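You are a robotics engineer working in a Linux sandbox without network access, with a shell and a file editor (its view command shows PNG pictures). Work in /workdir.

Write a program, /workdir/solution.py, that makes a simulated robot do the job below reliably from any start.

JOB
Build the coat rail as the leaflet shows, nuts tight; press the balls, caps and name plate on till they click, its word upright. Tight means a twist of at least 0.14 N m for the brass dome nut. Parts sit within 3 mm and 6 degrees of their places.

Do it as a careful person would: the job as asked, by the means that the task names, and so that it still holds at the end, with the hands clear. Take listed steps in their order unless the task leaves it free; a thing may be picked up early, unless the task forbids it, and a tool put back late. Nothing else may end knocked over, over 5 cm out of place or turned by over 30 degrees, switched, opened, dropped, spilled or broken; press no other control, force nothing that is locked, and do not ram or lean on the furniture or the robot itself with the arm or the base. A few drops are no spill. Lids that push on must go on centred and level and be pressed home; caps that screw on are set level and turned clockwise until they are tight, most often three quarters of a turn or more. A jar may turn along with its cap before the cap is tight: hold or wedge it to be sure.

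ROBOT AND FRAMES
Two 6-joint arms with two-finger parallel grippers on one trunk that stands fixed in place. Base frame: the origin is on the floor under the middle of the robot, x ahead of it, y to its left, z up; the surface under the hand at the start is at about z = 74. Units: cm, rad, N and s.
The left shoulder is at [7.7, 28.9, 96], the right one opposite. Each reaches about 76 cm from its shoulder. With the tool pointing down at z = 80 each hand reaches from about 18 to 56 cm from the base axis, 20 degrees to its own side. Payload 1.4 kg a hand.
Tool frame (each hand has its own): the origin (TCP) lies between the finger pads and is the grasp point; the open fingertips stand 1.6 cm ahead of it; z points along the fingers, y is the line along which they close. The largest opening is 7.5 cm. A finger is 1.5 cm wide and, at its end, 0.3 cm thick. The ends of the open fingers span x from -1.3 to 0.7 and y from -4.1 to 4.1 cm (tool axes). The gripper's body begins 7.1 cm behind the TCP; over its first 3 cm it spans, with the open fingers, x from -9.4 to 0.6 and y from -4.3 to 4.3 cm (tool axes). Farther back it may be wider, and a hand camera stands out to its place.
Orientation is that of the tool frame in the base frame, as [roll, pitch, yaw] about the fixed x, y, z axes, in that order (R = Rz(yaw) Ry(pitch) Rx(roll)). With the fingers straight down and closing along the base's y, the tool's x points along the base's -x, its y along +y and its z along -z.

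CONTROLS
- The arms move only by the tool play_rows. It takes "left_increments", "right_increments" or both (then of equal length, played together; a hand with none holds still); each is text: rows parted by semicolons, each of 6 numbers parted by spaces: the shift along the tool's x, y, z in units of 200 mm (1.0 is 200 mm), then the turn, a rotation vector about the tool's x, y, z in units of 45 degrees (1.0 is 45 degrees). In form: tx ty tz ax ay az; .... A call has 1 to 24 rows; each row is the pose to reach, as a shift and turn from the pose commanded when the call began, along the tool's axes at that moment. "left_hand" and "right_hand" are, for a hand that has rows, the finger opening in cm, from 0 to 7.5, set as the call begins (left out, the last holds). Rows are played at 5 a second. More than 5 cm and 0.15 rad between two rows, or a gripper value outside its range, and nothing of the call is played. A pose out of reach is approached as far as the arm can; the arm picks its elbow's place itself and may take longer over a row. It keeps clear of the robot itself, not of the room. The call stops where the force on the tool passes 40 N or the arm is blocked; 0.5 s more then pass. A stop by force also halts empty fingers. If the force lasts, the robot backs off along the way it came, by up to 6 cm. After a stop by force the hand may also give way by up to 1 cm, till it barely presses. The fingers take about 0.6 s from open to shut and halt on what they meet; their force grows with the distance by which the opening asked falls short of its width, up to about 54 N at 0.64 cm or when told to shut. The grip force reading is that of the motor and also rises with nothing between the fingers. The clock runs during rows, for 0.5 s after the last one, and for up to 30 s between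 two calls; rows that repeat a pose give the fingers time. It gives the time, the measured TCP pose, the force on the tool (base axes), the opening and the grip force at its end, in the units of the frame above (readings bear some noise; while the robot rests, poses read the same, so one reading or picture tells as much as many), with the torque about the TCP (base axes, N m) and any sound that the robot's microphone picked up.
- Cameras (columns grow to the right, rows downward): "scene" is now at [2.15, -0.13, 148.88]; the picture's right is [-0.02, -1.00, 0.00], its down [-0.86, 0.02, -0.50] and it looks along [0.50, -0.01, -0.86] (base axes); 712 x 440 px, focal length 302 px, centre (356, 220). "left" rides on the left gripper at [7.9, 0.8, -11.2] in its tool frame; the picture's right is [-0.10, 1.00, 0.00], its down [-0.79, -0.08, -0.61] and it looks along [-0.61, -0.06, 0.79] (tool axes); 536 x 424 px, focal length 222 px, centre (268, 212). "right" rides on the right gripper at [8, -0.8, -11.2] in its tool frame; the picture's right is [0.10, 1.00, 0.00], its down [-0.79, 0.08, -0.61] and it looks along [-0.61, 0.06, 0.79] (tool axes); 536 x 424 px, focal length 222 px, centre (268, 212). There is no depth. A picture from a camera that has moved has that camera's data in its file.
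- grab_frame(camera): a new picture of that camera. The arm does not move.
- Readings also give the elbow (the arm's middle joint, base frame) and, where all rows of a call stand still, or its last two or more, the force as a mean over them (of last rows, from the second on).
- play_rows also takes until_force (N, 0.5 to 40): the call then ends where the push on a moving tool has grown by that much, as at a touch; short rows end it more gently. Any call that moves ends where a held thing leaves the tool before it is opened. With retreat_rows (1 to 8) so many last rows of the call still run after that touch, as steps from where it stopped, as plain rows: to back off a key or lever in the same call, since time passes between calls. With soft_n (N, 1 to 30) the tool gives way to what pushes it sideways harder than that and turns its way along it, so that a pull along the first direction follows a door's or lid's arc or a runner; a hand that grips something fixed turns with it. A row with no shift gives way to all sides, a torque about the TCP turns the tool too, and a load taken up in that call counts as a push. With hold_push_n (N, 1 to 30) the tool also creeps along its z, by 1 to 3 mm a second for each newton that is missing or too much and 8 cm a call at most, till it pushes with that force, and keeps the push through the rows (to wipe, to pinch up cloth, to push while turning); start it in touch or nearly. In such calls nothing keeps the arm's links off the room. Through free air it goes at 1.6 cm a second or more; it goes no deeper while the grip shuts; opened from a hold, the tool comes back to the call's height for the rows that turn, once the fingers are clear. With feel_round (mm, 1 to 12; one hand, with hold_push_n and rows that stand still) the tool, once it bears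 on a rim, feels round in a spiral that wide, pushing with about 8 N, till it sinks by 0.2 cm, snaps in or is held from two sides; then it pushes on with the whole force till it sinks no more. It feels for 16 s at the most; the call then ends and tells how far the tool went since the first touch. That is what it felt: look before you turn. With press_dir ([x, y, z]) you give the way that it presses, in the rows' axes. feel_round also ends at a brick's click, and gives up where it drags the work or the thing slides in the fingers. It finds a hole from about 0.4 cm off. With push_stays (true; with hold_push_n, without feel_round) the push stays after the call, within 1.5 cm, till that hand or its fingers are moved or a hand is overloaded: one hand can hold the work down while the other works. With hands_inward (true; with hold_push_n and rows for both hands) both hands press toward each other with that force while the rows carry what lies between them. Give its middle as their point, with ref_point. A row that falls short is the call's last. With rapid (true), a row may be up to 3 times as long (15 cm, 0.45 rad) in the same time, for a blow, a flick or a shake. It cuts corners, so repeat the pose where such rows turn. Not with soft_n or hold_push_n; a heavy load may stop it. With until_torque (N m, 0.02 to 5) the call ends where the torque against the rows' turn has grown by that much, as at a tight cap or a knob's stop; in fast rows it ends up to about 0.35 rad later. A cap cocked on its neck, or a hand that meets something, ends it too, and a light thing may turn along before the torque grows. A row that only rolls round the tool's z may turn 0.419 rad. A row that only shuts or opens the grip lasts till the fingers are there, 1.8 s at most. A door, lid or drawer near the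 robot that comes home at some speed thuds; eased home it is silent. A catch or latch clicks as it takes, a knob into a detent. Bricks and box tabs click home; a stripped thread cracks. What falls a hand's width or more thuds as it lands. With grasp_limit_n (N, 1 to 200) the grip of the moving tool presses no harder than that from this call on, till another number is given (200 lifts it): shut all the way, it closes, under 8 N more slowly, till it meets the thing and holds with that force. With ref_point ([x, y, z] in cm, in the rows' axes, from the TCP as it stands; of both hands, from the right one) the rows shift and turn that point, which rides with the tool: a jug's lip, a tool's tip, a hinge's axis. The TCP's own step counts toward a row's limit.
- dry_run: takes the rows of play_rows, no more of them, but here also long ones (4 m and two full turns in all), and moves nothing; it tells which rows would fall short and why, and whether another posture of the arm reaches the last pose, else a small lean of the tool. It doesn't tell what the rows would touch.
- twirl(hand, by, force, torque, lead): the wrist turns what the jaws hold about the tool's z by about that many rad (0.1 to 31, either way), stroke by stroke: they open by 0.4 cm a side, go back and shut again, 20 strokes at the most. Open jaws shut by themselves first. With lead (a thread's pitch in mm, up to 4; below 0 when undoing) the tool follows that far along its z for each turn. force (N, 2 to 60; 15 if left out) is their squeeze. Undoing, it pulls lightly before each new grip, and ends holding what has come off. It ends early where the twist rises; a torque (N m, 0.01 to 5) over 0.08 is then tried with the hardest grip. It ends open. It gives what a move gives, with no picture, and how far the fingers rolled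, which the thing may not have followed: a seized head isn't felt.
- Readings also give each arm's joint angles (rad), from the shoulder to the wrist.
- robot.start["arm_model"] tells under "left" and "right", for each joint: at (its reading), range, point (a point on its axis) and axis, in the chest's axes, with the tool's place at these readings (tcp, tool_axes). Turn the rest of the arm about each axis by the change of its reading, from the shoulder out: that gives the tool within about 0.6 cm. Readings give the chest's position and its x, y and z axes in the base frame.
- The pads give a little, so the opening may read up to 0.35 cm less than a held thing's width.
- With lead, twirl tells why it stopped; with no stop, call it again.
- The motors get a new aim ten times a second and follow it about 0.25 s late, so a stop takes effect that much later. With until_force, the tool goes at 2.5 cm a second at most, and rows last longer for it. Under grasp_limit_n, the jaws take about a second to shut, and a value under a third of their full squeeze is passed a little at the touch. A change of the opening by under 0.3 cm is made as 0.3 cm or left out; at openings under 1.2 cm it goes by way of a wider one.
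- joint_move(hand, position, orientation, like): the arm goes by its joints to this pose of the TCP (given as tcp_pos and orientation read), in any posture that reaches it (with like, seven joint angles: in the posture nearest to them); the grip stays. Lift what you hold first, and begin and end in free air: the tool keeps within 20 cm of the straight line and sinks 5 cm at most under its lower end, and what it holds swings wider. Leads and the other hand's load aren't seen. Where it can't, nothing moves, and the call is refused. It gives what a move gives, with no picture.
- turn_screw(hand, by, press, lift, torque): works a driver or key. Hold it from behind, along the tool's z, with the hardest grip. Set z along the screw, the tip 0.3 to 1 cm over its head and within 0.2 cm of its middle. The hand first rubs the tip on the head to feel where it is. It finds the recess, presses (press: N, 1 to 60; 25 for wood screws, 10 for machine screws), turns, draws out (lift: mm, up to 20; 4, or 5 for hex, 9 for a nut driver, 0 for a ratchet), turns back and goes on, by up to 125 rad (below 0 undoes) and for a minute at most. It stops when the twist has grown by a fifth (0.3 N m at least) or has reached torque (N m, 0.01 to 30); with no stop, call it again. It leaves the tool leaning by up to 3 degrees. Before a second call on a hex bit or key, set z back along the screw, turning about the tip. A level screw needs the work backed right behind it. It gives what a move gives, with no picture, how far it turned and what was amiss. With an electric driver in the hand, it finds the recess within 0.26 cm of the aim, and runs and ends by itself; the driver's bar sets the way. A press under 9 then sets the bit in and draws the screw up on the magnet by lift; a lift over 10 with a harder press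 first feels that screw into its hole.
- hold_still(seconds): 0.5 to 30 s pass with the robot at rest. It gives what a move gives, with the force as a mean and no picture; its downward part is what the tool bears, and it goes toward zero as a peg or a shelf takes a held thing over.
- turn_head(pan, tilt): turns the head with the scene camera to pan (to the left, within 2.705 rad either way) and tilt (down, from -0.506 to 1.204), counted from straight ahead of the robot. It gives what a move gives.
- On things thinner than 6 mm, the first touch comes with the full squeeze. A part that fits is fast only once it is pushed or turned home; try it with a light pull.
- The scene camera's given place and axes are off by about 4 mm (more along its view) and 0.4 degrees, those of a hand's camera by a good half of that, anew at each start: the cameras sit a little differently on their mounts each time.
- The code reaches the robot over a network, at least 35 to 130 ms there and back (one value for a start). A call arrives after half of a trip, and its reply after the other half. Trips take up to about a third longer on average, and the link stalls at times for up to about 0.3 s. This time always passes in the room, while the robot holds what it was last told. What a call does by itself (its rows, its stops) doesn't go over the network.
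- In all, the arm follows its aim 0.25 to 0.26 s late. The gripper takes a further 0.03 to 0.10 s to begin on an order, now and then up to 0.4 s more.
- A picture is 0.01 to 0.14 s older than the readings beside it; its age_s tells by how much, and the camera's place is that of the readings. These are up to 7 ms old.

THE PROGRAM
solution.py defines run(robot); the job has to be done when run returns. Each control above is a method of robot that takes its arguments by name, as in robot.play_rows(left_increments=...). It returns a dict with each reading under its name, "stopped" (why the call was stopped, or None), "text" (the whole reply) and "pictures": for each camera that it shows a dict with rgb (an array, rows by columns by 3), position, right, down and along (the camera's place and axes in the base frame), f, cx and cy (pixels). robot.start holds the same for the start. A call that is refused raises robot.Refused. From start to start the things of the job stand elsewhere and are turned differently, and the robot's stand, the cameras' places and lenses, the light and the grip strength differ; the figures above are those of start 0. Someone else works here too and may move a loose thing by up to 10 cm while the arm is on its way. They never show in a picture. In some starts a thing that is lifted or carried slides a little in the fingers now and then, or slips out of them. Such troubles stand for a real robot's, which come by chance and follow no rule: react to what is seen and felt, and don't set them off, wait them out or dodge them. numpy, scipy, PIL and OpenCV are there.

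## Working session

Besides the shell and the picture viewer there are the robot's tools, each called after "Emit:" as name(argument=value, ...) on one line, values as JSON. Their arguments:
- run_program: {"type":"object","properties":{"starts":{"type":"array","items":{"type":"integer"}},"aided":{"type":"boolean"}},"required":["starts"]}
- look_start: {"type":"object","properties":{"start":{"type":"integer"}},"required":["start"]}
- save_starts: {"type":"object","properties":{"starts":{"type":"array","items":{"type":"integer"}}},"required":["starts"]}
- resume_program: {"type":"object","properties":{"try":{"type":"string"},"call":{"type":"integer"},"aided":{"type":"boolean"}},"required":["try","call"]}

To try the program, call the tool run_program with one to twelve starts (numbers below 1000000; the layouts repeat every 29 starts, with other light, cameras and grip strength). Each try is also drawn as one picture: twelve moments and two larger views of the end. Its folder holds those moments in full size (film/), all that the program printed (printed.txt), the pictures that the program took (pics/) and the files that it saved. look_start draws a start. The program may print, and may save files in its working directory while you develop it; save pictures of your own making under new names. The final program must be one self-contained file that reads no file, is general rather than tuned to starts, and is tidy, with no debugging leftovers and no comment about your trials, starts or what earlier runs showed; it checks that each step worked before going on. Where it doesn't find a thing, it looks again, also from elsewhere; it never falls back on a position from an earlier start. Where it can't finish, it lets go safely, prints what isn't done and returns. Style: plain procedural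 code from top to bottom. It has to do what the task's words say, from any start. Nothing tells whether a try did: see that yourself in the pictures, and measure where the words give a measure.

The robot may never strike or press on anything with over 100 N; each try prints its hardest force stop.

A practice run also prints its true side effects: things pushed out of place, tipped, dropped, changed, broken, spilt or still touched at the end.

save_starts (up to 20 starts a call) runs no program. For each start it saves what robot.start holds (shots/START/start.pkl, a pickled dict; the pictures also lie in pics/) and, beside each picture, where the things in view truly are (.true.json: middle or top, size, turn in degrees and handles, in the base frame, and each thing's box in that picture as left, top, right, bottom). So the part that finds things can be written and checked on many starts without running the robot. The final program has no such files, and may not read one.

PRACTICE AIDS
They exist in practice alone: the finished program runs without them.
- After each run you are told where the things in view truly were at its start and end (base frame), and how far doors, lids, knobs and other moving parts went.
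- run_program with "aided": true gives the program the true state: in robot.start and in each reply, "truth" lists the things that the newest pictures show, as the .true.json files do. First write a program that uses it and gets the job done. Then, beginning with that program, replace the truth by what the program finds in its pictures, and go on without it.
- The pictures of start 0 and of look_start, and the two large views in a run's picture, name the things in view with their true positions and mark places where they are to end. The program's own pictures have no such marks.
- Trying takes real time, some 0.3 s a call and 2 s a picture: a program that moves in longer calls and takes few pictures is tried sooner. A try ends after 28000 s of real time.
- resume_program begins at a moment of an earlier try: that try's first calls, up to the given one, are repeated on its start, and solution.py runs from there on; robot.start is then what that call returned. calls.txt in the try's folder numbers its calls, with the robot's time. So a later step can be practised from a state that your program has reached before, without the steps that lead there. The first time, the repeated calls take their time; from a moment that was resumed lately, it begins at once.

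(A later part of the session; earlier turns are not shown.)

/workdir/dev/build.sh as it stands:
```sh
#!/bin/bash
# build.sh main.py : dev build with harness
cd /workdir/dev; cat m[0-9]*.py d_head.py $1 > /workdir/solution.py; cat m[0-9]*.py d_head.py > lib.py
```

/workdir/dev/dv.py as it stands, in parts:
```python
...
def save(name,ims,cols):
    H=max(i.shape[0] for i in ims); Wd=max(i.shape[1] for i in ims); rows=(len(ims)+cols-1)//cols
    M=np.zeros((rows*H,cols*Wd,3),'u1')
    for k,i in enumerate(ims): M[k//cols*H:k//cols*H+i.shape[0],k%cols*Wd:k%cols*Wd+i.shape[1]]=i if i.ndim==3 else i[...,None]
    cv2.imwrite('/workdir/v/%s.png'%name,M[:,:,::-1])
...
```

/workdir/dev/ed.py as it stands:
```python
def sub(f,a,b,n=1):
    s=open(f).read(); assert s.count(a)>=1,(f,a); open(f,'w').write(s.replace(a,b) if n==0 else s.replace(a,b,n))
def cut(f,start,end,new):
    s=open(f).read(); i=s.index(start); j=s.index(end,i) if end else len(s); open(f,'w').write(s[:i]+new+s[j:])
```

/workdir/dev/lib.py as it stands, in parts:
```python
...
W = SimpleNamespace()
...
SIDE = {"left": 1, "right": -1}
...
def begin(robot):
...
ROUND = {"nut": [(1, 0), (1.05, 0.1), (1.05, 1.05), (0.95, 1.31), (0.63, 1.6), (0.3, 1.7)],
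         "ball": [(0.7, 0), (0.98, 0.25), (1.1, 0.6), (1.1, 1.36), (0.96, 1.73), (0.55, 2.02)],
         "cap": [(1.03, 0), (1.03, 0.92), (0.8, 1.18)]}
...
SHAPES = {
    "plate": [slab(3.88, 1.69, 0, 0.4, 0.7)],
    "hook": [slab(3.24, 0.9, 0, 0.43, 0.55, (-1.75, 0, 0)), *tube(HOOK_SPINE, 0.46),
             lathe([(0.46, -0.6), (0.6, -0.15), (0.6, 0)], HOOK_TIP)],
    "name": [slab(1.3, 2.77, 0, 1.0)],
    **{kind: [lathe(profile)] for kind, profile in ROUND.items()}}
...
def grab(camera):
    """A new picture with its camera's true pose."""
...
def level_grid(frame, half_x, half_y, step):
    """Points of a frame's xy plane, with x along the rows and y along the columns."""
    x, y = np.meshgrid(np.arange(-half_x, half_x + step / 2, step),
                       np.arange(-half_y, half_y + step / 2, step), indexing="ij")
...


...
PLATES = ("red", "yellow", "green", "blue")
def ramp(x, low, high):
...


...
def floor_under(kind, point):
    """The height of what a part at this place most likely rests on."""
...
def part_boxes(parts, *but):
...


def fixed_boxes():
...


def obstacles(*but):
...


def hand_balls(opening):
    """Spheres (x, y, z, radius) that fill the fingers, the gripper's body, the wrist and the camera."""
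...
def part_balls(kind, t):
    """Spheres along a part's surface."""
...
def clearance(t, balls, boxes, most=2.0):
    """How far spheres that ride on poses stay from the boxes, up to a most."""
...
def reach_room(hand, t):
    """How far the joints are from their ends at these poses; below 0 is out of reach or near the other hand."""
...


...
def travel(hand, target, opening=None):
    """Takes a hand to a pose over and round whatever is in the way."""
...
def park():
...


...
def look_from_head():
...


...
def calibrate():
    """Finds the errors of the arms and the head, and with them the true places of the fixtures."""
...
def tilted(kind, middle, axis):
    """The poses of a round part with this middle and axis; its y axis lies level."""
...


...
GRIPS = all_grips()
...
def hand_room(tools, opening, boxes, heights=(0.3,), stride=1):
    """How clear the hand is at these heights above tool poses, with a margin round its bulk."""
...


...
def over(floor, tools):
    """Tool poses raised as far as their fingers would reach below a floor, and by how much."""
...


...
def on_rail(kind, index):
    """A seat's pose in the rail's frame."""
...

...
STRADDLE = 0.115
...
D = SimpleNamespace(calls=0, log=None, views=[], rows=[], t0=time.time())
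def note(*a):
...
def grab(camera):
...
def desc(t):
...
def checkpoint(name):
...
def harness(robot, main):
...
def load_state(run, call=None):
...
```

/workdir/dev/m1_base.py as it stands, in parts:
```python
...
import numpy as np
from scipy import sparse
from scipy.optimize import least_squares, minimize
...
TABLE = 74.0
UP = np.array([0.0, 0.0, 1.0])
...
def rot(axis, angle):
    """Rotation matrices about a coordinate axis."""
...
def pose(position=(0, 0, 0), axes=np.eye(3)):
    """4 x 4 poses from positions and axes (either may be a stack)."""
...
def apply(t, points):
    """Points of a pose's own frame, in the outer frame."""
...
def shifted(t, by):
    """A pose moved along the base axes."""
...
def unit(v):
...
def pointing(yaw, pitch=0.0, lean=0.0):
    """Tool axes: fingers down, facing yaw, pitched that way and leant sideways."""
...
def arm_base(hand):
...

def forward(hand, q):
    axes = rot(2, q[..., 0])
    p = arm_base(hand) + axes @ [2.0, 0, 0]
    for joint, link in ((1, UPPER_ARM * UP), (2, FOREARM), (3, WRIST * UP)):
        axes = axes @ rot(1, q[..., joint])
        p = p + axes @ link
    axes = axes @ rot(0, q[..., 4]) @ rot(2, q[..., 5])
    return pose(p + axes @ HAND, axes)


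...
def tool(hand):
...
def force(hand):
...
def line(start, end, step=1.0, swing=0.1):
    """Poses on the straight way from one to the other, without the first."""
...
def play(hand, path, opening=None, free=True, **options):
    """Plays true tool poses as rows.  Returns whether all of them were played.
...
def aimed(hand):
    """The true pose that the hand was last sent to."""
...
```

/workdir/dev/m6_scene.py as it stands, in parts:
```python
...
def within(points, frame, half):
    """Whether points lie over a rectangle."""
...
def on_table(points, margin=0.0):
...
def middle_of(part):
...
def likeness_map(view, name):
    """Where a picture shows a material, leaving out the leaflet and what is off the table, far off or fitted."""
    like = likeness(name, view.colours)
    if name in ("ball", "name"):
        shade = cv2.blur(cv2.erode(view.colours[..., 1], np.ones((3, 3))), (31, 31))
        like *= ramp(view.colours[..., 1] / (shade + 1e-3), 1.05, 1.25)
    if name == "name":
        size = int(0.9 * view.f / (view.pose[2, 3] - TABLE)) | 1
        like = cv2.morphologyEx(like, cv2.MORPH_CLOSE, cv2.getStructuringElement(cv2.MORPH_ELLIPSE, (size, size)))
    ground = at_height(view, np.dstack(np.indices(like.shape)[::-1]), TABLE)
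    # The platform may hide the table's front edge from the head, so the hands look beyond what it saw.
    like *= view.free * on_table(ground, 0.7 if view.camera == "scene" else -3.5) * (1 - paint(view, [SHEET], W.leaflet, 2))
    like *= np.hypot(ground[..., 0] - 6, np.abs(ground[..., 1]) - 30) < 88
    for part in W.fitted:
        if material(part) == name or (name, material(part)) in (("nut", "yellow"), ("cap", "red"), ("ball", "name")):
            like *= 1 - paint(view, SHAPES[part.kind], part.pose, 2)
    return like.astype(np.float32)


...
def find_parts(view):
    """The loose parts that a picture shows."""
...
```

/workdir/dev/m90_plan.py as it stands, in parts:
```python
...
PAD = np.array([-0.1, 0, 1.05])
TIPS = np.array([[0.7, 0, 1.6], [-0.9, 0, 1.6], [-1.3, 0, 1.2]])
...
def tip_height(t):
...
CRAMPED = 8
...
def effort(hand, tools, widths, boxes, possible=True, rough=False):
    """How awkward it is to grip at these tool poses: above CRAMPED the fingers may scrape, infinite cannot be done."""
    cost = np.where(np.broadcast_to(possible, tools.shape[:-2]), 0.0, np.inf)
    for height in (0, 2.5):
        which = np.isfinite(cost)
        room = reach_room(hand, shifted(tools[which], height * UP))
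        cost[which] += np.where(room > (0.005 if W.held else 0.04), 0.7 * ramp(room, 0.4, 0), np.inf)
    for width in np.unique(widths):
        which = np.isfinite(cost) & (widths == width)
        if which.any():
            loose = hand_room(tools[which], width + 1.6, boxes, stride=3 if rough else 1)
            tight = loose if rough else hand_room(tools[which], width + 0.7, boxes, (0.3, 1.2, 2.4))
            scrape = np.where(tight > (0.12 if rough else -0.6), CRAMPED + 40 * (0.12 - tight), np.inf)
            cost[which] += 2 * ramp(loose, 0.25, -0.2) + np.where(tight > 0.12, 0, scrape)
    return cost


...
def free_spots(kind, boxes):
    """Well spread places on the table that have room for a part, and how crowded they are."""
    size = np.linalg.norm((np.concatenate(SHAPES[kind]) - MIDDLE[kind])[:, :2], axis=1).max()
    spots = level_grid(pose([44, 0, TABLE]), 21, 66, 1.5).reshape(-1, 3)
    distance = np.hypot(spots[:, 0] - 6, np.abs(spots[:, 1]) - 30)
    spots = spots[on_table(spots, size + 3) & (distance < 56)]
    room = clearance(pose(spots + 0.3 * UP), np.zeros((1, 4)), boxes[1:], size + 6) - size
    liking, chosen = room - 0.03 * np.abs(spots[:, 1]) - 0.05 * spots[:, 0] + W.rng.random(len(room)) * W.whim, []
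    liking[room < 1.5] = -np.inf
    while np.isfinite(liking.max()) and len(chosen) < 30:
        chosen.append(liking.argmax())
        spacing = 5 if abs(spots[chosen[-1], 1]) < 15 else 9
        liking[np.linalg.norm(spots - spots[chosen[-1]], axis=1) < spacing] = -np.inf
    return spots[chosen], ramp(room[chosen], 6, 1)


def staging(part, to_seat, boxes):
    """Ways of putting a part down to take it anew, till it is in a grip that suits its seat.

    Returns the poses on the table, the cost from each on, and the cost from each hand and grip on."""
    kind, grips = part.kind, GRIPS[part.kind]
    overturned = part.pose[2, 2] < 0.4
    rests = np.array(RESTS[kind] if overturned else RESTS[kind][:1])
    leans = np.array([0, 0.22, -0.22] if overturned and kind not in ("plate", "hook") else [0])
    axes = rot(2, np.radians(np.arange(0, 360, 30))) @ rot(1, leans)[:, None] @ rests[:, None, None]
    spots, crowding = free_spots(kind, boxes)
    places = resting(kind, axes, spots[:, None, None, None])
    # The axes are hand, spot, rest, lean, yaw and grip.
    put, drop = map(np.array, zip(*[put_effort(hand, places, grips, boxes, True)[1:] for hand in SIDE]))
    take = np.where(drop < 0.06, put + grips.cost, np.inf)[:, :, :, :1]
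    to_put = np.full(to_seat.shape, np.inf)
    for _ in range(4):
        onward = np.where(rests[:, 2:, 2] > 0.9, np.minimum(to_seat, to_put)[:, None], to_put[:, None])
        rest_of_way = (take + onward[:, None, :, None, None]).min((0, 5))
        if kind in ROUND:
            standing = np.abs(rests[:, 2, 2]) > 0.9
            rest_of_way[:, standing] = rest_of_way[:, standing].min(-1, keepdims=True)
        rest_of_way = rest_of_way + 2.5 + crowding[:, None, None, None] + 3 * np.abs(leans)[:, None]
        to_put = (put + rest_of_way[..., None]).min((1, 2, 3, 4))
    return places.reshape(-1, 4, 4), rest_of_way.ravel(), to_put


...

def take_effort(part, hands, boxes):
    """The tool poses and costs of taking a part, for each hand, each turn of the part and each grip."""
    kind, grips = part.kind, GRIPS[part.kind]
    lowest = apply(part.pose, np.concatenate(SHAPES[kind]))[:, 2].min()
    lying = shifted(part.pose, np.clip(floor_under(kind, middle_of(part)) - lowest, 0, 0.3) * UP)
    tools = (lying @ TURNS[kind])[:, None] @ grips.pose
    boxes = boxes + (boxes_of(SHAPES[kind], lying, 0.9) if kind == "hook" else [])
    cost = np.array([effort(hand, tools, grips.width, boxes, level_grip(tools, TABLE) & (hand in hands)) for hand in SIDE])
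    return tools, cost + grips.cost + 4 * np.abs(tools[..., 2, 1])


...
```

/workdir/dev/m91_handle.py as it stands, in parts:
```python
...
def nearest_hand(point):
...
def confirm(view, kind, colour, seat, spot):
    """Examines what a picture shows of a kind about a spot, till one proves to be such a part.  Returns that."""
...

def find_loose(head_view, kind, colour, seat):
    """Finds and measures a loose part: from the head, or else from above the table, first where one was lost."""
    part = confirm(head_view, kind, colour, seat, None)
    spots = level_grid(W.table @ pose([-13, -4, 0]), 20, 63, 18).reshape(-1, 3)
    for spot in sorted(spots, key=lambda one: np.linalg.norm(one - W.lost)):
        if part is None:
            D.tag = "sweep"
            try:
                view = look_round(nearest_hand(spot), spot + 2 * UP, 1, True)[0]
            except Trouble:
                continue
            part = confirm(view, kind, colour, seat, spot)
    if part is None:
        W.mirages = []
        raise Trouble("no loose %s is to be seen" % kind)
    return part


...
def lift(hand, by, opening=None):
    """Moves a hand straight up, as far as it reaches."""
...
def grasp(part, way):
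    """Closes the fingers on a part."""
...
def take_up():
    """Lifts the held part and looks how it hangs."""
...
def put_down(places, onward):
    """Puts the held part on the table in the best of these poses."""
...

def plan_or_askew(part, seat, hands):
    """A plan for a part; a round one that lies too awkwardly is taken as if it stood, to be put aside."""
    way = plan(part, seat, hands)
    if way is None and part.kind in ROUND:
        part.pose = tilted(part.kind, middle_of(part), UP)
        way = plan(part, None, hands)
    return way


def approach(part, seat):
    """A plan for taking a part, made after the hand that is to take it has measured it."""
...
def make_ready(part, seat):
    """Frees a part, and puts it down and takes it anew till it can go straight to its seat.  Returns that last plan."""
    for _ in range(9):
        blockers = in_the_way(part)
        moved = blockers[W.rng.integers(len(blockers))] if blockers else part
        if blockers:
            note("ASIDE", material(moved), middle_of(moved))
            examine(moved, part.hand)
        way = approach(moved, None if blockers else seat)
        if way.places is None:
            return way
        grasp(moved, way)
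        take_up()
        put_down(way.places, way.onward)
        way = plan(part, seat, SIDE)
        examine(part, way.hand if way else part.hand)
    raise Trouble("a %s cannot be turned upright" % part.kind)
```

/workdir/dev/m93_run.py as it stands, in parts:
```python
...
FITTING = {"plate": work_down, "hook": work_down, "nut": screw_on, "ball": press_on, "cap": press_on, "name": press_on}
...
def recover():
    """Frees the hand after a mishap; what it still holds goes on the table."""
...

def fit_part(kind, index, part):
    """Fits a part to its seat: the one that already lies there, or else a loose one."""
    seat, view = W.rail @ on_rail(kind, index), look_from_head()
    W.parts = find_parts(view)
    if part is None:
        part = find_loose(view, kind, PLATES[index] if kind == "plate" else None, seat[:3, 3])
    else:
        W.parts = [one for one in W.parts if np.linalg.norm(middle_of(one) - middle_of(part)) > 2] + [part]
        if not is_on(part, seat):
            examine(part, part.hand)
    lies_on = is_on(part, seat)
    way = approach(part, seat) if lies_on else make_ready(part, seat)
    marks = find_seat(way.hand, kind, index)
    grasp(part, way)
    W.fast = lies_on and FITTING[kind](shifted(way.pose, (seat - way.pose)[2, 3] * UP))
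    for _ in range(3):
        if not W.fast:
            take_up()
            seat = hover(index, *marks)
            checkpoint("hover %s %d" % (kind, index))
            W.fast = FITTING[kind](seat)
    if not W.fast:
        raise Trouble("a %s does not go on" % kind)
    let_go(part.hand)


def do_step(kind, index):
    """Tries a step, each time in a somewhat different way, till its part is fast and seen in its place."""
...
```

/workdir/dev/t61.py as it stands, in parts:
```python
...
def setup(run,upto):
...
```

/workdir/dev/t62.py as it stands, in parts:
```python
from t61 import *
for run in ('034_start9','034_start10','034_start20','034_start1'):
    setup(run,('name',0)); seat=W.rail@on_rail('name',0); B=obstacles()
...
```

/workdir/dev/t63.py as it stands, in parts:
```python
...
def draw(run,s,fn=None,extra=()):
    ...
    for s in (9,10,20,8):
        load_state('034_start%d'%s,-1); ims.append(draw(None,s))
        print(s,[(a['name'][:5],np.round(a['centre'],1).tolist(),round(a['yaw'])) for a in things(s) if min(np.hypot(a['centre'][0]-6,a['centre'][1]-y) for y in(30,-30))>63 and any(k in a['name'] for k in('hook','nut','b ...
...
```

```bash
cd /workdir/dev; export OMP_NUM_THREADS=1 OPENBLAS_NUM_THREADS=1; cat > t65.py <<'E'
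from t61 import *
for run in ('034_start9','034_start10','034_start20','034_start1','033_start4'):
    setup(run,('name',0)); seat=W.rail@on_rail('name',0); B=obstacles(); g=GRIPS['name']; g=g[g.final]
    t=over(seat[2,3],seat@g.pose)[0]; r=np.array([reach_room(h,t) for h in SIDE]).max(0)
    print(run,' '.join('[%s w%.0f r%.2f c%.2f]'%(desc(a).replace('yaw ','y').replace('pitch ','p'),w,b,hand_room(a[None],w+.7,B,(.3,1.2,2.4))[0]) for a,w,b in zip(t,g.width,r) if b>0))
E
python t65.py; python t62.py; grep -h "catch\|plan " /workdir/runs/033_start4/log.txt | head -8 | cut -c1-200
```

```text
034_start9 [y0 p40 w6 r0.53 c-0.88] [y0 p50 w6 r0.83 c-0.70]
034_start10 [y-0 p20 w6 r0.41 c-0.89] [y-0 p30 w6 r0.79 c-1.04] [y-0 p40 w6 r0.91 c-0.88] [y-0 p50 w6 r0.70 c-0.70] [y90 p-30 w3 r0.17 c-2.59] [y90 p-20 w3 r0.12 c-2.01] [y-90 p40 w3 r0.16 c-1.28] [y-90 p50 w3 r0.22 c-2.64]
034_start20 [y-0 p30 w6 r0.35 c-1.04] [y-0 p40 w6 r0.74 c-0.87] [y-0 p50 w6 r0.98 c-0.70]
034_start1 [y-0 p10 w6 r0.59 c-0.20] [y-0 p20 w6 r0.93 c-0.89] [y-0 p30 w6 r0.79 c-1.04] [y-0 p40 w6 r0.57 c-0.87] [y-0 p50 w6 r0.38 c-0.70] [y90 p-30 w3 r0.48 c-2.59] [y90 p-20 w3 r0.42 c-2.01] [y-90 p-20 w3 r0.09 c-2.01] [y90 p-10 w3 r0.36 c-1.84] [y-90 p-10 w3 r0.34 c-1.84] [y90 p0 w3 r0.30 c-2.09] [y-90 p-0 w3 r0.45 c-2.09] [y90 p10 w3 r0.23 c-0.82] [y-90 p10 w3 r0.53 c-0.82] [y90 p20 w3 r0.15 c0.52] [y-90 p20 w3 r0.58 c0.52] [y90 p30 w3 r0.06 c-1.01] [y-90 p30 w3 r0.56 c-1.01] [y-90 p40 w3 r0.50 c-1.28] [y-90 p50 w3 r0.34 c-2.64]
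033_start4 [y0 p-0 w6 r0.20 c0.49] [y0 p10 w6 r0.68 c-0.20] [y0 p20 w6 r0.98 c-0.89] [y0 p30 w6 r0.72 c-1.04] [y0 p40 w6 r0.49 c-0.88] [y0 p50 w6 r0.31 c-0.70] [y90 p-30 w3 r0.52 c-2.59] [y-90 p-30 w3 r0.23 c-2.59] [y90 p-20 w3 r0.53 c-2.01] [y-90 p-20 w3 r0.37 c-2.01] [y90 p-10 w3 r0.46 c-1.84] [y-90 p-10 w3 r0.46 c-1.84] [y90 p-0 w3 r0.40 c-2.09] [y-90 p0 w3 r0.53 c-2.09] [y90 p10 w3 r0.33 c-0.82] [y-90 p10 w3 r0.56 c-0.82] [y90 p20 w3 r0.26 c0.52] [y-90 p20 w3 r0.51 c0.52] [y90 p30 w3 r0.17 c-1.01] [y-90 p30 w3 r0.44 c-1.01] [y90 p40 w3 r0.07 c-1.28] [y-90 p40 w3 r0.36 c-1.28] [y-90 p50 w3 r0.25 c-2.64]
034_start9 [61.4, 70.5]
0 5.54 35L:-0.43 40L:-0.32 45L:-0.17 50L:-0.12 55L:0.07 60L:-0.22
0 5.94 35L:-0.63 40L:-0.50 45L:-0.37 50L:-0.31 55L:-0.11 60L:-0.22
90 2.6 
90 3.0 
-90 2.6 
-90 3.0 
034_start10 [55.1, 69.5]
0 5.54 15L:-0.07 20L:-0.33 25L:-0.44 30L:-0.44 35L:-0.43 40L:-0.32 45L:-0.17 50L:-0.12 55L:0.07 60L:-0.37
0 5.94 15L:-0.24 20L:-0.51 25L:-0.64 30L:-0.64 35L:-0.63 40L:-0.50 45L:-0.37 50L:-0.31 55L:-0.11 60L:-0.37
90 2.6 -40L:-2.24 -35L:-1.77 -30L:-2.18 -25L:-2.28 -20L:-2.10 -15L:-1.68
90 3.0 -40L:-2.24 -35L:-1.77 -30L:-2.18 -25L:-2.28 -20L:-2.08 -15L:-1.68
-90 2.6 35L:-0.62 40L:-1.07 45L:-1.79 50L:-2.28 55L:-2.25 60L:-2.13
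-90 3.0 35L:-0.62 40L:-1.07 45L:-1.79 50L:-2.28 55L:-2.25 60L:-2.13
034_start20 [60.0, 73.4]
0 5.54 30L:-0.44 35L:-0.43 40L:-0.32 45L:-0.17 50L:-0.12 55L:0.07 60L:-0.10
0 5.94 30L:-0.64 35L:-0.63 40L:-0.50 45L:-0.37 50L:-0.31 55L:-0.11 60L:-0.10
90 2.6 
90 3.0 
-90 2.6 
-90 3.0 
034_start1 [49.1, 69.3]
0 5.54 5L:0.20 10L:0.21 15L:-0.07 20L:-0.33 25L:-0.44 30L:-0.44 35L:-0.43 40L:-0.32 45L:-0.17 50L:-0.12 55L:0.07 60L:-0.66
0 5.94 5L:0.20 10L:0.13 15L:-0.24 20L:-0.51 25L:-0.64 30L:-0.64 35L:-0.63 40L:-0.50 45L:-0.37 50L:-0.31 55L:-0.11 60L:-0.66
90 2.6 -40L:-2.24 -35L:-1.77 -30L:-2.18 -25L:-2.28 -20L:-2.10 -15L:-1.68 -10L:-1.55 -5L:-1.93 0L:-1.79 5L:-1.27 10L:-0.88 15L:-0.26 20L:0.22 25L:-0.01 30L:-0.55
90 3.0 -40L:-2.24 -35L:-1.77 -30L:-2.18 -25L:-2.28 -20L:-2.08 -15L:-1.68 -10L:-1.55 -5L:-1.93 0L:-1.79 5L:-1.27 10L:-0.88 15L:-0.26 20L:0.22 25L:-0.01 30L:-0.55
-90 2.6 -20L:-2.10 -15L:-1.68 -10L:-1.55 -5L:-1.93 0L:-1.79 5L:-1.27 10L:-0.88 15L:-0.26 20L:0.22 25L:-0.01 30L:-0.55 35L:-0.62 40L:-1.07 45L:-1.79 50L:-2.28 55L:-2.25 60L:-2.13
-90 3.0 -20L:-2.08 -15L:-1.68 -10L:-1.55 -5L:-1.93 0L:-1.79 5L:-1.27 10L:-0.88 15L:-0.26 20L:0.22 25L:-0.01 30L:-0.55 35L:-0.62 40L:-1.07 45L:-1.79 50L:-2.28 55L:-2.25 60L:-2.13
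[75 132] plan right staged 3.216 4.100 yaw 55 pitch 20 [2.6]
[99 171] plan left direct 0.075 4.100 yaw -30 pitch 20 [2.6]
```

```bash
cd /workdir/dev; export OMP_NUM_THREADS=1 OPENBLAS_NUM_THREADS=1; python - <<'E'
from ed import *
f='m90_plan.py'
sub(f,'''(0.12 if rough else -0.6)''','''(0.12 if rough else -0.75)''')
sub('m1_base.py','from scipy import sparse','from scipy import ndimage, sparse')
sub('m1_base.py','''def forward(hand, q):''','''def outness(points):
    """How far points lie from the axis of the nearer arm."""
    return np.hypot(points[..., 0] - 6, np.abs(points[..., 1]) - 30)


def forward(hand, q):''')
sub('m6_scene.py','np.hypot(ground[..., 0] - 6, np.abs(ground[..., 1]) - 30) < 88','outness(ground) < 88')
sub(f,'''    distance = np.hypot(spots[:, 0] - 6, np.abs(spots[:, 1]) - 30)
    spots = spots[on_table(spots, size + 3) & (distance < 56)]
''','''    spots = spots[on_table(spots, size + 3) & (outness(spots) < 56)]
''')
open('m90_plan.py','a').write('''

# ----------------------------------------- sweeping in what cannot be gripped

def grippable(part):
    """Whether a hand can get at a part, once its loose neighbours are out of the way."""
    poses = [part.pose] + ([tilted(part.kind, middle_of(part), UP)] if part.kind in ROUND else [])
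    return any(take_effort(SimpleNamespace(kind=part.kind, pose=t), SIDE, fixed_boxes())[1].min() < 2 * CRAMPED for t in poses)


def sweeps(part, boxes):
    """Straight shifts that bring a part nearer to open table within easy reach, round what is in the way; the best first."""
    size = 1.1 if part.kind in ROUND else 2.2
    grid = level_grid(pose(middle_of(part) * [1, 1, 0] + (TABLE + 0.3) * UP), 40, 40, 1)
    room = clearance(pose(grid), np.zeros((1, 4)), boxes[1:], 8) - size
    toll = 2 * ramp(room, 2, 0) + 8 * ramp(room, 0.2, -0.6) + 4 * ramp(outness(grid), 67, 74) + 99 * ~on_table(grid, size + 1)
    way = np.where((room > 3) & (outness(grid) < 58) & on_table(grid, 6), 0, 1e4)
    for _ in range(80):
        way = np.minimum(way, ndimage.grey_erosion(way, structure=-np.hypot(*np.mgrid[-1:2, -1:2])) + toll)
    shifts = (rot(2, np.radians(np.arange(0, 360, 15))) @ [1, 0, 0] * np.array([2, 4, 6, 8])[:, None, None]).reshape(-1, 3)
    gain = way[40, 40] - ndimage.map_coordinates(way, 40 + shifts[:, :2].T, order=1) - 0.5 * np.linalg.norm(shifts, axis=1)
    along = shifted(part.pose, shifts[:, None] * np.linspace(0, 1, 9)[:, None])
    free = clearance(along, part_balls(part.kind, pose()), boxes[1:])
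    gain[free.min(1) < min(free[0, 0], 0) - 0.1] = 0
    return shifts[np.argsort(-gain)[:(gain > 0).sum()]]


def sweep_pose(hand, part, shift, boxes):
    """The pose from which the shut fingers best push a part by this shift, or None."""
    middle, ahead, n = middle_of(part), unit(shift), 800
    low, top = np.sort(apply(part.pose, np.concatenate(SHAPES[part.kind]))[:, 2])[[0, -1]]
    outward = np.arctan2(*(middle - arm_base(hand))[1::-1])
    axes = pointing(outward + W.rng.uniform(-0.5, 0.5, n), W.rng.uniform(0, 1.3, n)) @ rot(2, W.rng.uniform(-1.9, 1.9, n))
    t = pose(middle, axes) @ pose(-PAD)
    height = low + W.rng.uniform(0.25, np.clip(top - low - 0.5, 0.25, 1.5), n)
    tries = shifted(t[:, None], (height - tip_height(t))[:, None, None] * UP - np.arange(1, 6.5, 0.3)[:, None] * ahead)
    balls = hand_balls(0)
    behind = clearance(tries, balls[balls[:, 2] > -4.5], part_boxes([part])) > 0.3
    t = tries[np.arange(n), behind.argmax(1)]
    paths = shifted(t[:, None], np.r_[[2 * UP], np.outer(np.linspace(0, 1, 5), shift + 0.5 * ahead)])
    reach = reach_room(hand, paths).min(1)
    good = np.flatnonzero(behind.any(1) & (reach > 0.02))
    if len(good):
        room = hand_room(paths[good].reshape(-1, 4, 4), 0, boxes, (0.3,)).reshape(len(good), -1).min(1)
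        cost = (0.6 * (height - low) - np.abs(axes[..., 1] @ ahead) + ramp(reach, 0.3, 0))[good] + 9 * (room < 0.3)
        if room[cost.argmin()] >= 0.3:
            return t[good[cost.argmin()]]
    return None
''')
f='m91_handle.py'
sub(f,'''def find_loose(head_view, kind, colour, seat):
    """Finds and measures a loose part: from the head, or else from above the table, first where one was lost."""
    part = confirm(head_view, kind, colour, seat, None)
''','''def find_loose(kind, colour, seat):
    """Finds and measures a loose part: from the head, or else from above the table, first where one was lost."""
    view = look_from_head()
    W.parts = find_parts(view)
    part = confirm(view, kind, colour, seat, None)
''')
sub(f,'''def plan_or_askew''','''def sweep(part):
    """Pushes a part some way toward open table with the shut fingers.  Returns where to, or None if there is no way."""
    boxes = obstacles(part)
    for shift in sweeps(part, boxes)[:30]:
        for hand in sorted(SIDE, key=lambda one: one != nearest_hand(middle_of(part))):
            start = sweep_pose(hand, part, shift, boxes)
            if start is not None:
                note("SWEEP", hand, part.kind, middle_of(part), shift, desc(start), start[:3, 1], tip_height(start))
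                travel(hand, shifted(start, 2 * UP), 0)
                play(hand, line(aimed(hand), start, 0.6))
                D.tag = "swept"; grab(hand); note("   at", (tool(hand) - start)[:3, 3], force(hand))
                play(hand, line(aimed(hand), shifted(aimed(hand), shift + 0.5 * unit(shift)), 0.4), free=False, until_force=15)
                grab(hand); note("   to", (tool(hand) - start)[:3, 3], force(hand))
                part.pose = shifted(part.pose, shift)
                lift(hand, 3)
                return middle_of(part)
    return None


def fetch(part):
    """Sweeps a part in till it can be gripped.  Returns it as it then lies."""
    for _ in range(12):
        place = None if grippable(part) else sweep(part)
        if place is None:
            break
        W.lost = place
        part = find_loose(part.kind, part.colour, place)
    return part


def plan_or_askew''')
f='m93_run.py'
sub(f,'''    seat, view = W.rail @ on_rail(kind, index), look_from_head()
    W.parts = find_parts(view)
    if part is None:
        part = find_loose(view, kind, PLATES[index] if kind == "plate" else None, seat[:3, 3])
    else:
        W.parts = [one for one in W.parts if np.linalg.norm(middle_of(one) - middle_of(part)) > 2] + [part]
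''','''    seat = W.rail @ on_rail(kind, index)
    if part is None:
        part = fetch(find_loose(kind, PLATES[index] if kind == "plate" else None, seat[:3, 3]))
    else:
        W.parts = [one for one in find_parts(look_from_head()) if np.linalg.norm(middle_of(one) - middle_of(part)) > 2] + [part]
''')
sub(f,'''def fit_part(''','''def gather():
    """Brings in the parts that lie behind the rail, while the hands can still pass over it."""
    for seen in [part for part in W.parts if within(middle_of(part), W.rail @ pose([25, 0, 0]), (20, 22))]:
        try:
            part = confirm(look_from_head(), seen.kind, seen.colour, middle_of(seen), middle_of(seen))
            if part is not None:
                move(fetch(part), None)
        except (Trouble, W.robot.Refused) as trouble:
            note("TROUBLE in gather", trouble)
            recover()


def fit_part(''')
E
cat > t66.py <<'E'
from t63 import *
from t61 import setup
ims=[]
for s,kind,at,upto in ((1,'name',(66,2),('name',0)),(8,'name',(69,3),('name',0)),(9,'nut',(75,-32),('nut',3)),(20,'ball',(75,-16),('ball',3)),(20,'name',(76,16),('plate',0)),(20,'name',(76,16),('name',0))):
    load_state('034_start%d'%s,-1); parts=W.parts; setup('034_start%d'%s,upto); W.whim=0
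    p=min([p for p in parts if p.kind==kind],key=lambda p:np.linalg.norm(middle_of(p)[:2]-at)); order=list(FITTING)
    W.parts=[q for q in parts if order.index(q.kind)>order.index(upto[0]) or upto[0]=='plate' or q is p]
    trace=[]
    for i in range(12):
        t0=time.time()
        if grippable(p): print(s,kind,'grippable',middle_of(p).round(1)); break
        B=obstacles(p); done=False
        for n,shift in enumerate(sweeps(p,B)[:30]):
            for hand in sorted(SIDE, key=lambda one: one != nearest_hand(middle_of(p))):
                st=sweep_pose(hand,p,shift,B)
                if st is not None: done=True; break
            if done: break
        if not done: print(s,kind,'STUCK',middle_of(p).round(1),'%.1fs'%(time.time()-t0)); break
        print('  ',n,hand,middle_of(p).round(1),shift.round(1),desc(st),st[:3,1].round(2),'tip %.2f'%(tip_height(st)-74),'%.1fs'%(time.time()-t0))
        trace.append(SimpleNamespace(kind=kind,pose=p.pose)); p.pose=shifted(p.pose,shift)
    W.parts+=trace; ims.append(draw(None,s)[50:400])
save('a',ims,2)
E
./build.sh z2.py; python t66.py
```

```text
   0 left [66.5  2.  74.3] [-0. -8.  0.] yaw 64 pitch 8 [-0.67  0.32 -0.66] tip 0.12 0.7s
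   0 right [66.5 -6.  74.3] [-0. -8.  0.] yaw -6 pitch 38 [0.09 0.89 0.45] tip 0.05 0.4s
1 name grippable [ 66.5 -14.   74.3]
   0 left [68.6  3.2 74.5] [-2.1 -7.7  0. ] yaw 17 pitch 36 [-0.23  0.76 -0.61] tip 0.32 0.5s
   0 right [66.5 -4.5 74.5] [-2.1 -7.7  0. ] yaw -22 pitch 36 [0.32 0.8  0.5 ] tip 0.30 0.4s
8 name grippable [ 64.4 -12.3  74.5]
   0 right [ 74.8 -31.7  74.8] [-4.  -6.9  0. ] yaw -43 pitch 30 [0.46 0.49 0.74] tip 0.55 0.3s
9 nut grippable [ 70.8 -38.6  74.8]
   0 right [ 75.2 -15.8  75.1] [-0. -8.  0.] yaw -54 pitch 22 [0.55 0.4  0.74] tip 1.41 0.3s
   0 right [ 75.2 -23.8  75.1] [-2.1 -7.7  0. ] yaw 44 pitch 43 [-0.55  0.57 -0.62] tip 0.44 0.3s
20 ball grippable [ 73.1 -31.5  75.1]
   17 left [76.5 15.8 74.5] [1.  1.7 0. ] yaw -71 pitch 31 [0.71 0.25 0.66] tip 0.44 13.5s
20 name STUCK [77.5 17.5 74.5] 16.5s
20 name STUCK [76.5 15.8 74.5] 17.1s
```

View /workdir/v/a.png

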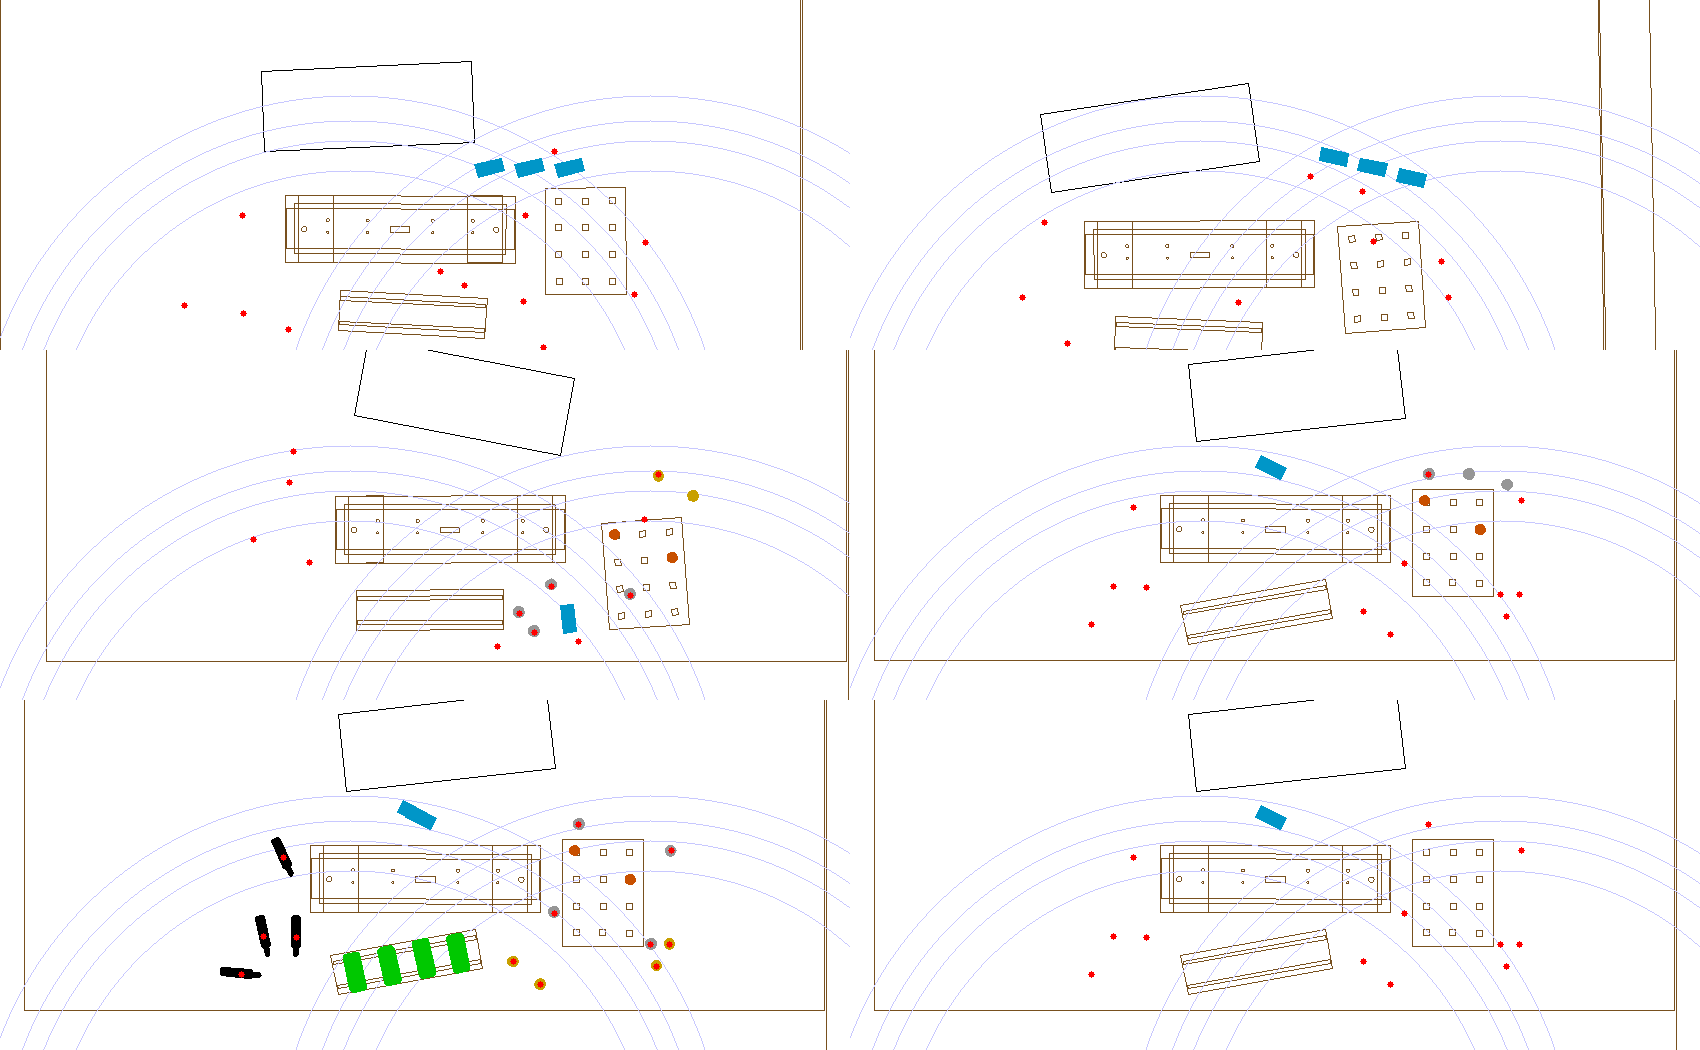

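```bash
cd /workdir/dev; export OMP_NUM_THREADS=1 OPENBLAS_NUM_THREADS=1; python - <<'E'
from ed import *
f='m90_plan.py'
sub(f,'''def take_effort(part, hands, boxes):''','''def settled(part):
    """A part's pose, raised out of its floor if it was measured a little too low."""
    lowest = apply(part.pose, np.concatenate(SHAPES[part.kind]))[:, 2].min()
    return shifted(part.pose, np.clip(floor_under(part.kind, middle_of(part)) - lowest, 0, 0.3) * UP)


def take_effort(part, hands, boxes):''')
sub(f,'''    kind, grips = part.kind, GRIPS[part.kind]
    lowest = apply(part.pose, np.concatenate(SHAPES[kind]))[:, 2].min()
    lying = shifted(part.pose, np.clip(floor_under(kind, middle_of(part)) - lowest, 0, 0.3) * UP)
''','''    kind, grips, lying = part.kind, GRIPS[part.kind], settled(part)
''')
cut(f,'def sweep_pose',None,'''def sweep_pose(hand, part, shift, boxes):
    """The pose from which the shut fingers best shift a part, or None.  They push it, or draw a flat one by its top."""
    middle, ahead, n = middle_of(part), unit(shift), 800
    low, top = np.sort(apply(settled(part), np.concatenate(SHAPES[part.kind]))[:, 2])[[0, -1]]
    outward = np.arctan2(*(middle - arm_base(hand))[1::-1])
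    axes = pointing(outward + W.rng.uniform(-0.5, 0.5, n), W.rng.uniform(0, 1.3, n)) @ rot(2, W.rng.uniform(-1.9, 1.9, n))
    if part.kind in FLAT:
        tips = TIPS @ np.swapaxes(axes, 1, 2)
        t = pose(middle * [1, 1, 0] + (top - 0.4) * UP - tips[np.arange(n), tips[..., 2].argmin(1)], axes)
        cost = axes[:, 2, 2]
    else:
        t, height = pose(middle, axes) @ pose(-PAD), W.rng.uniform(0.25, np.clip(top - low - 0.5, 0.25, 1.5), n)
        tries = shifted(t[:, None], (low + height - tip_height(t))[:, None, None] * UP - np.arange(1, 6.5, 0.3)[:, None] * ahead)
        behind = clearance(tries, hand_balls(0), part_boxes([part])) > 0.3
        t = tries[np.arange(n), behind.argmax(1)]
        cost = np.where(behind.any(1), 0.6 * height - np.abs(axes[..., 1] @ ahead), np.inf)
    paths = shifted(t[:, None], np.r_[[2 * UP], np.outer(np.linspace(0, 1, 5), shift + 0.5 * ahead)])
    reach = reach_room(hand, paths).min(1)
    cost += np.where(reach > 0.02, ramp(reach, 0.3, 0), np.inf)
    return next((t[i] for i in np.argsort(cost)[:np.isfinite(cost).sum()] if hand_room(paths[i], 0, boxes, (0.4,)).min() > 0.3), None)


FLAT = ["plate", "name"]
''')
f='m91_handle.py'
sub(f,'''def plan_or_askew''','''def relay(part, way):
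    """Takes a part and puts it down as a plan has it."""
    grasp(part, way)
    take_up()
    put_down(way.places, way.onward)


def plan_or_askew''')
sub(f,'''        grasp(moved, way)
        take_up()
        put_down(way.places, way.onward)
        way = plan''','''        relay(moved, way)
        way = plan''')
f='m93_run.py'
sub(f,'''                move(fetch(part), None)
''','''                part = fetch(part)
                relay(part, approach(part, None))
''')
E
cat > x13.py <<'E'

def bring(kind, at):
    at = np.array([*at, 75.0])
    for _ in range(3):
        try:
            W.lost = at
            part = fetch(find_loose(kind, None, at))
            relay(part, approach(part, None))
            note("BROUGHT", kind); print("brought", kind)
            return
        except (Trouble, W.robot.Refused) as e:
            note("TROUBLE", e); recover()


def main(robot):
    s = int(os.getcwd().split("start")[-1])
    begin(robot)
    calibrate()
    checkpoint("calibrated")
    steps = []
    if s in (9, 20, 10, 38):
        steps = [(k, 2 if s == 38 else 3) for k in ("plate", "hook", "nut")]
    if s in (39, 67):
        steps = [(k, i) for k in ("plate", "hook", "ball") for i in (1, 2)] + [("name", 0)]
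    if s in (1, 8, 30, 37):
        if s > 20:
            FLAT.clear()
        else:
            W.parts = W.parts
        bring("name", (67, 2))
        bring("ball", (70, -10)); bring("nut", (70, -10))
    if s == 78:
        gather(); bring("ball", (75, -16))
    if s == 96:
        bring("nut", (75, -32)); bring("hook", (73, 42)); bring("hook", (80, 41))
    if s == 39:
        bring("hook", (80, 47))
    for kind, index in steps:
        try:
            do_step(kind, index)
        except Trouble as e:
            note("GAVE UP", kind, index, e); print("gave up", kind, index); break
        checkpoint("done %s %d" % (kind, index))
    park()

TRIES = 3

def run(robot):
    harness(robot, main)
E
./build.sh x13.py; python t66.py
```

```text
   0 left [66.5  2.  74.3] [-0. -8.  0.] yaw -80 pitch 42 [0.82 0.15 0.55] tip 0.60 0.2s
   0 right [66.5 -6.  74.3] [-0. -8.  0.] yaw -64 pitch 8 [0.74 0.35 0.57] tip 0.60 0.0s
1 name grippable [ 66.5 -14.   74.3]
   0 left [68.6  3.2 74.5] [-2.1 -7.7  0. ] yaw 70 pitch -6 [-0.64  0.24 -0.73] tip 0.60 0.0s
   0 right [66.5 -4.5 74.5] [-2.1 -7.7  0. ] yaw -74 pitch 3 [0.82 0.23 0.52] tip 0.60 0.0s
8 name grippable [ 64.4 -12.3  74.5]
   0 right [ 74.8 -31.7  74.8] [-4.  -6.9  0. ] yaw -43 pitch 30 [0.46 0.49 0.74] tip 0.55 0.6s
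9 nut grippable [ 70.8 -38.6  74.8]
   0 right [ 75.2 -15.8  75.1] [-0. -8.  0.] yaw -37 pitch 35 [0.46 0.6  0.65] tip 0.93 0.5s
   0 right [ 75.2 -23.8  75.1] [-2.1 -7.7  0. ] yaw 44 pitch 43 [-0.55  0.57 -0.62] tip 0.44 0.5s
20 ball grippable [ 73.1 -31.5  75.1]
   0 left [76.5 15.8 74.5] [0. 8. 0.] yaw -79 pitch 33 [0.74 0.15 0.66] tip 0.60 0.3s
   0 left [76.5 23.8 74.5] [0. 8. 0.] yaw 50 pitch 28 [-0.55  0.46 -0.7 ] tip 0.60 0.3s
   0 left [76.5 31.8 74.5] [0. 8. 0.] yaw -87 pitch 2 [0.71 0.04 0.7 ] tip 0.60 0.3s
   15 left [76.5 39.8 74.5] [0. 2. 0.] yaw -32 pitch 44 [0.41 0.66 0.63] tip 0.60 6.0s
   16 left [76.5 41.8 74.5] [0.5 1.9 0. ] yaw -54 pitch 19 [0.51 0.38 0.77] tip 0.60 6.7s
   16 left [77.  43.7 74.5] [-1.   1.7  0. ] yaw 53 pitch 32 [-0.52  0.39 -0.76] tip 0.60 6.3s
   0 left [76.  45.4 74.5] [-6.9  4.   0. ] yaw 57 pitch 31 [-0.46  0.3  -0.84] tip 0.60 0.1s
   0 left [69.  49.4 74.5] [-6.9  4.   0. ] yaw 99 pitch 15 [-0.82 -0.13 -0.56] tip 0.60 0.0s
20 name grippable [62.1 53.4 74.5]
20 name STUCK [76.5 15.8 74.5] 15.2s
```

```bash
cd /workdir/dev; python - <<'E'
from ed import *
sub('x13.py','''def bring(kind, at):''','''def bring(kind, at, force=False):''')
sub('x13.py','''            part = fetch(find_loose(kind, None, at))
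''','''            part = find_loose(kind, None, at)
            if force:
                place = sweep(part)
                part = part if place is None else find_loose(kind, None, place)
            part = fetch(part)
''')
sub('x13.py','bring("ball", (70, -10)); bring("nut", (70, -10))','bring("ball", (70, -10), True); bring("nut", (70, -10), True)')
E
./build.sh x13.py
```

```text
(no output)
```

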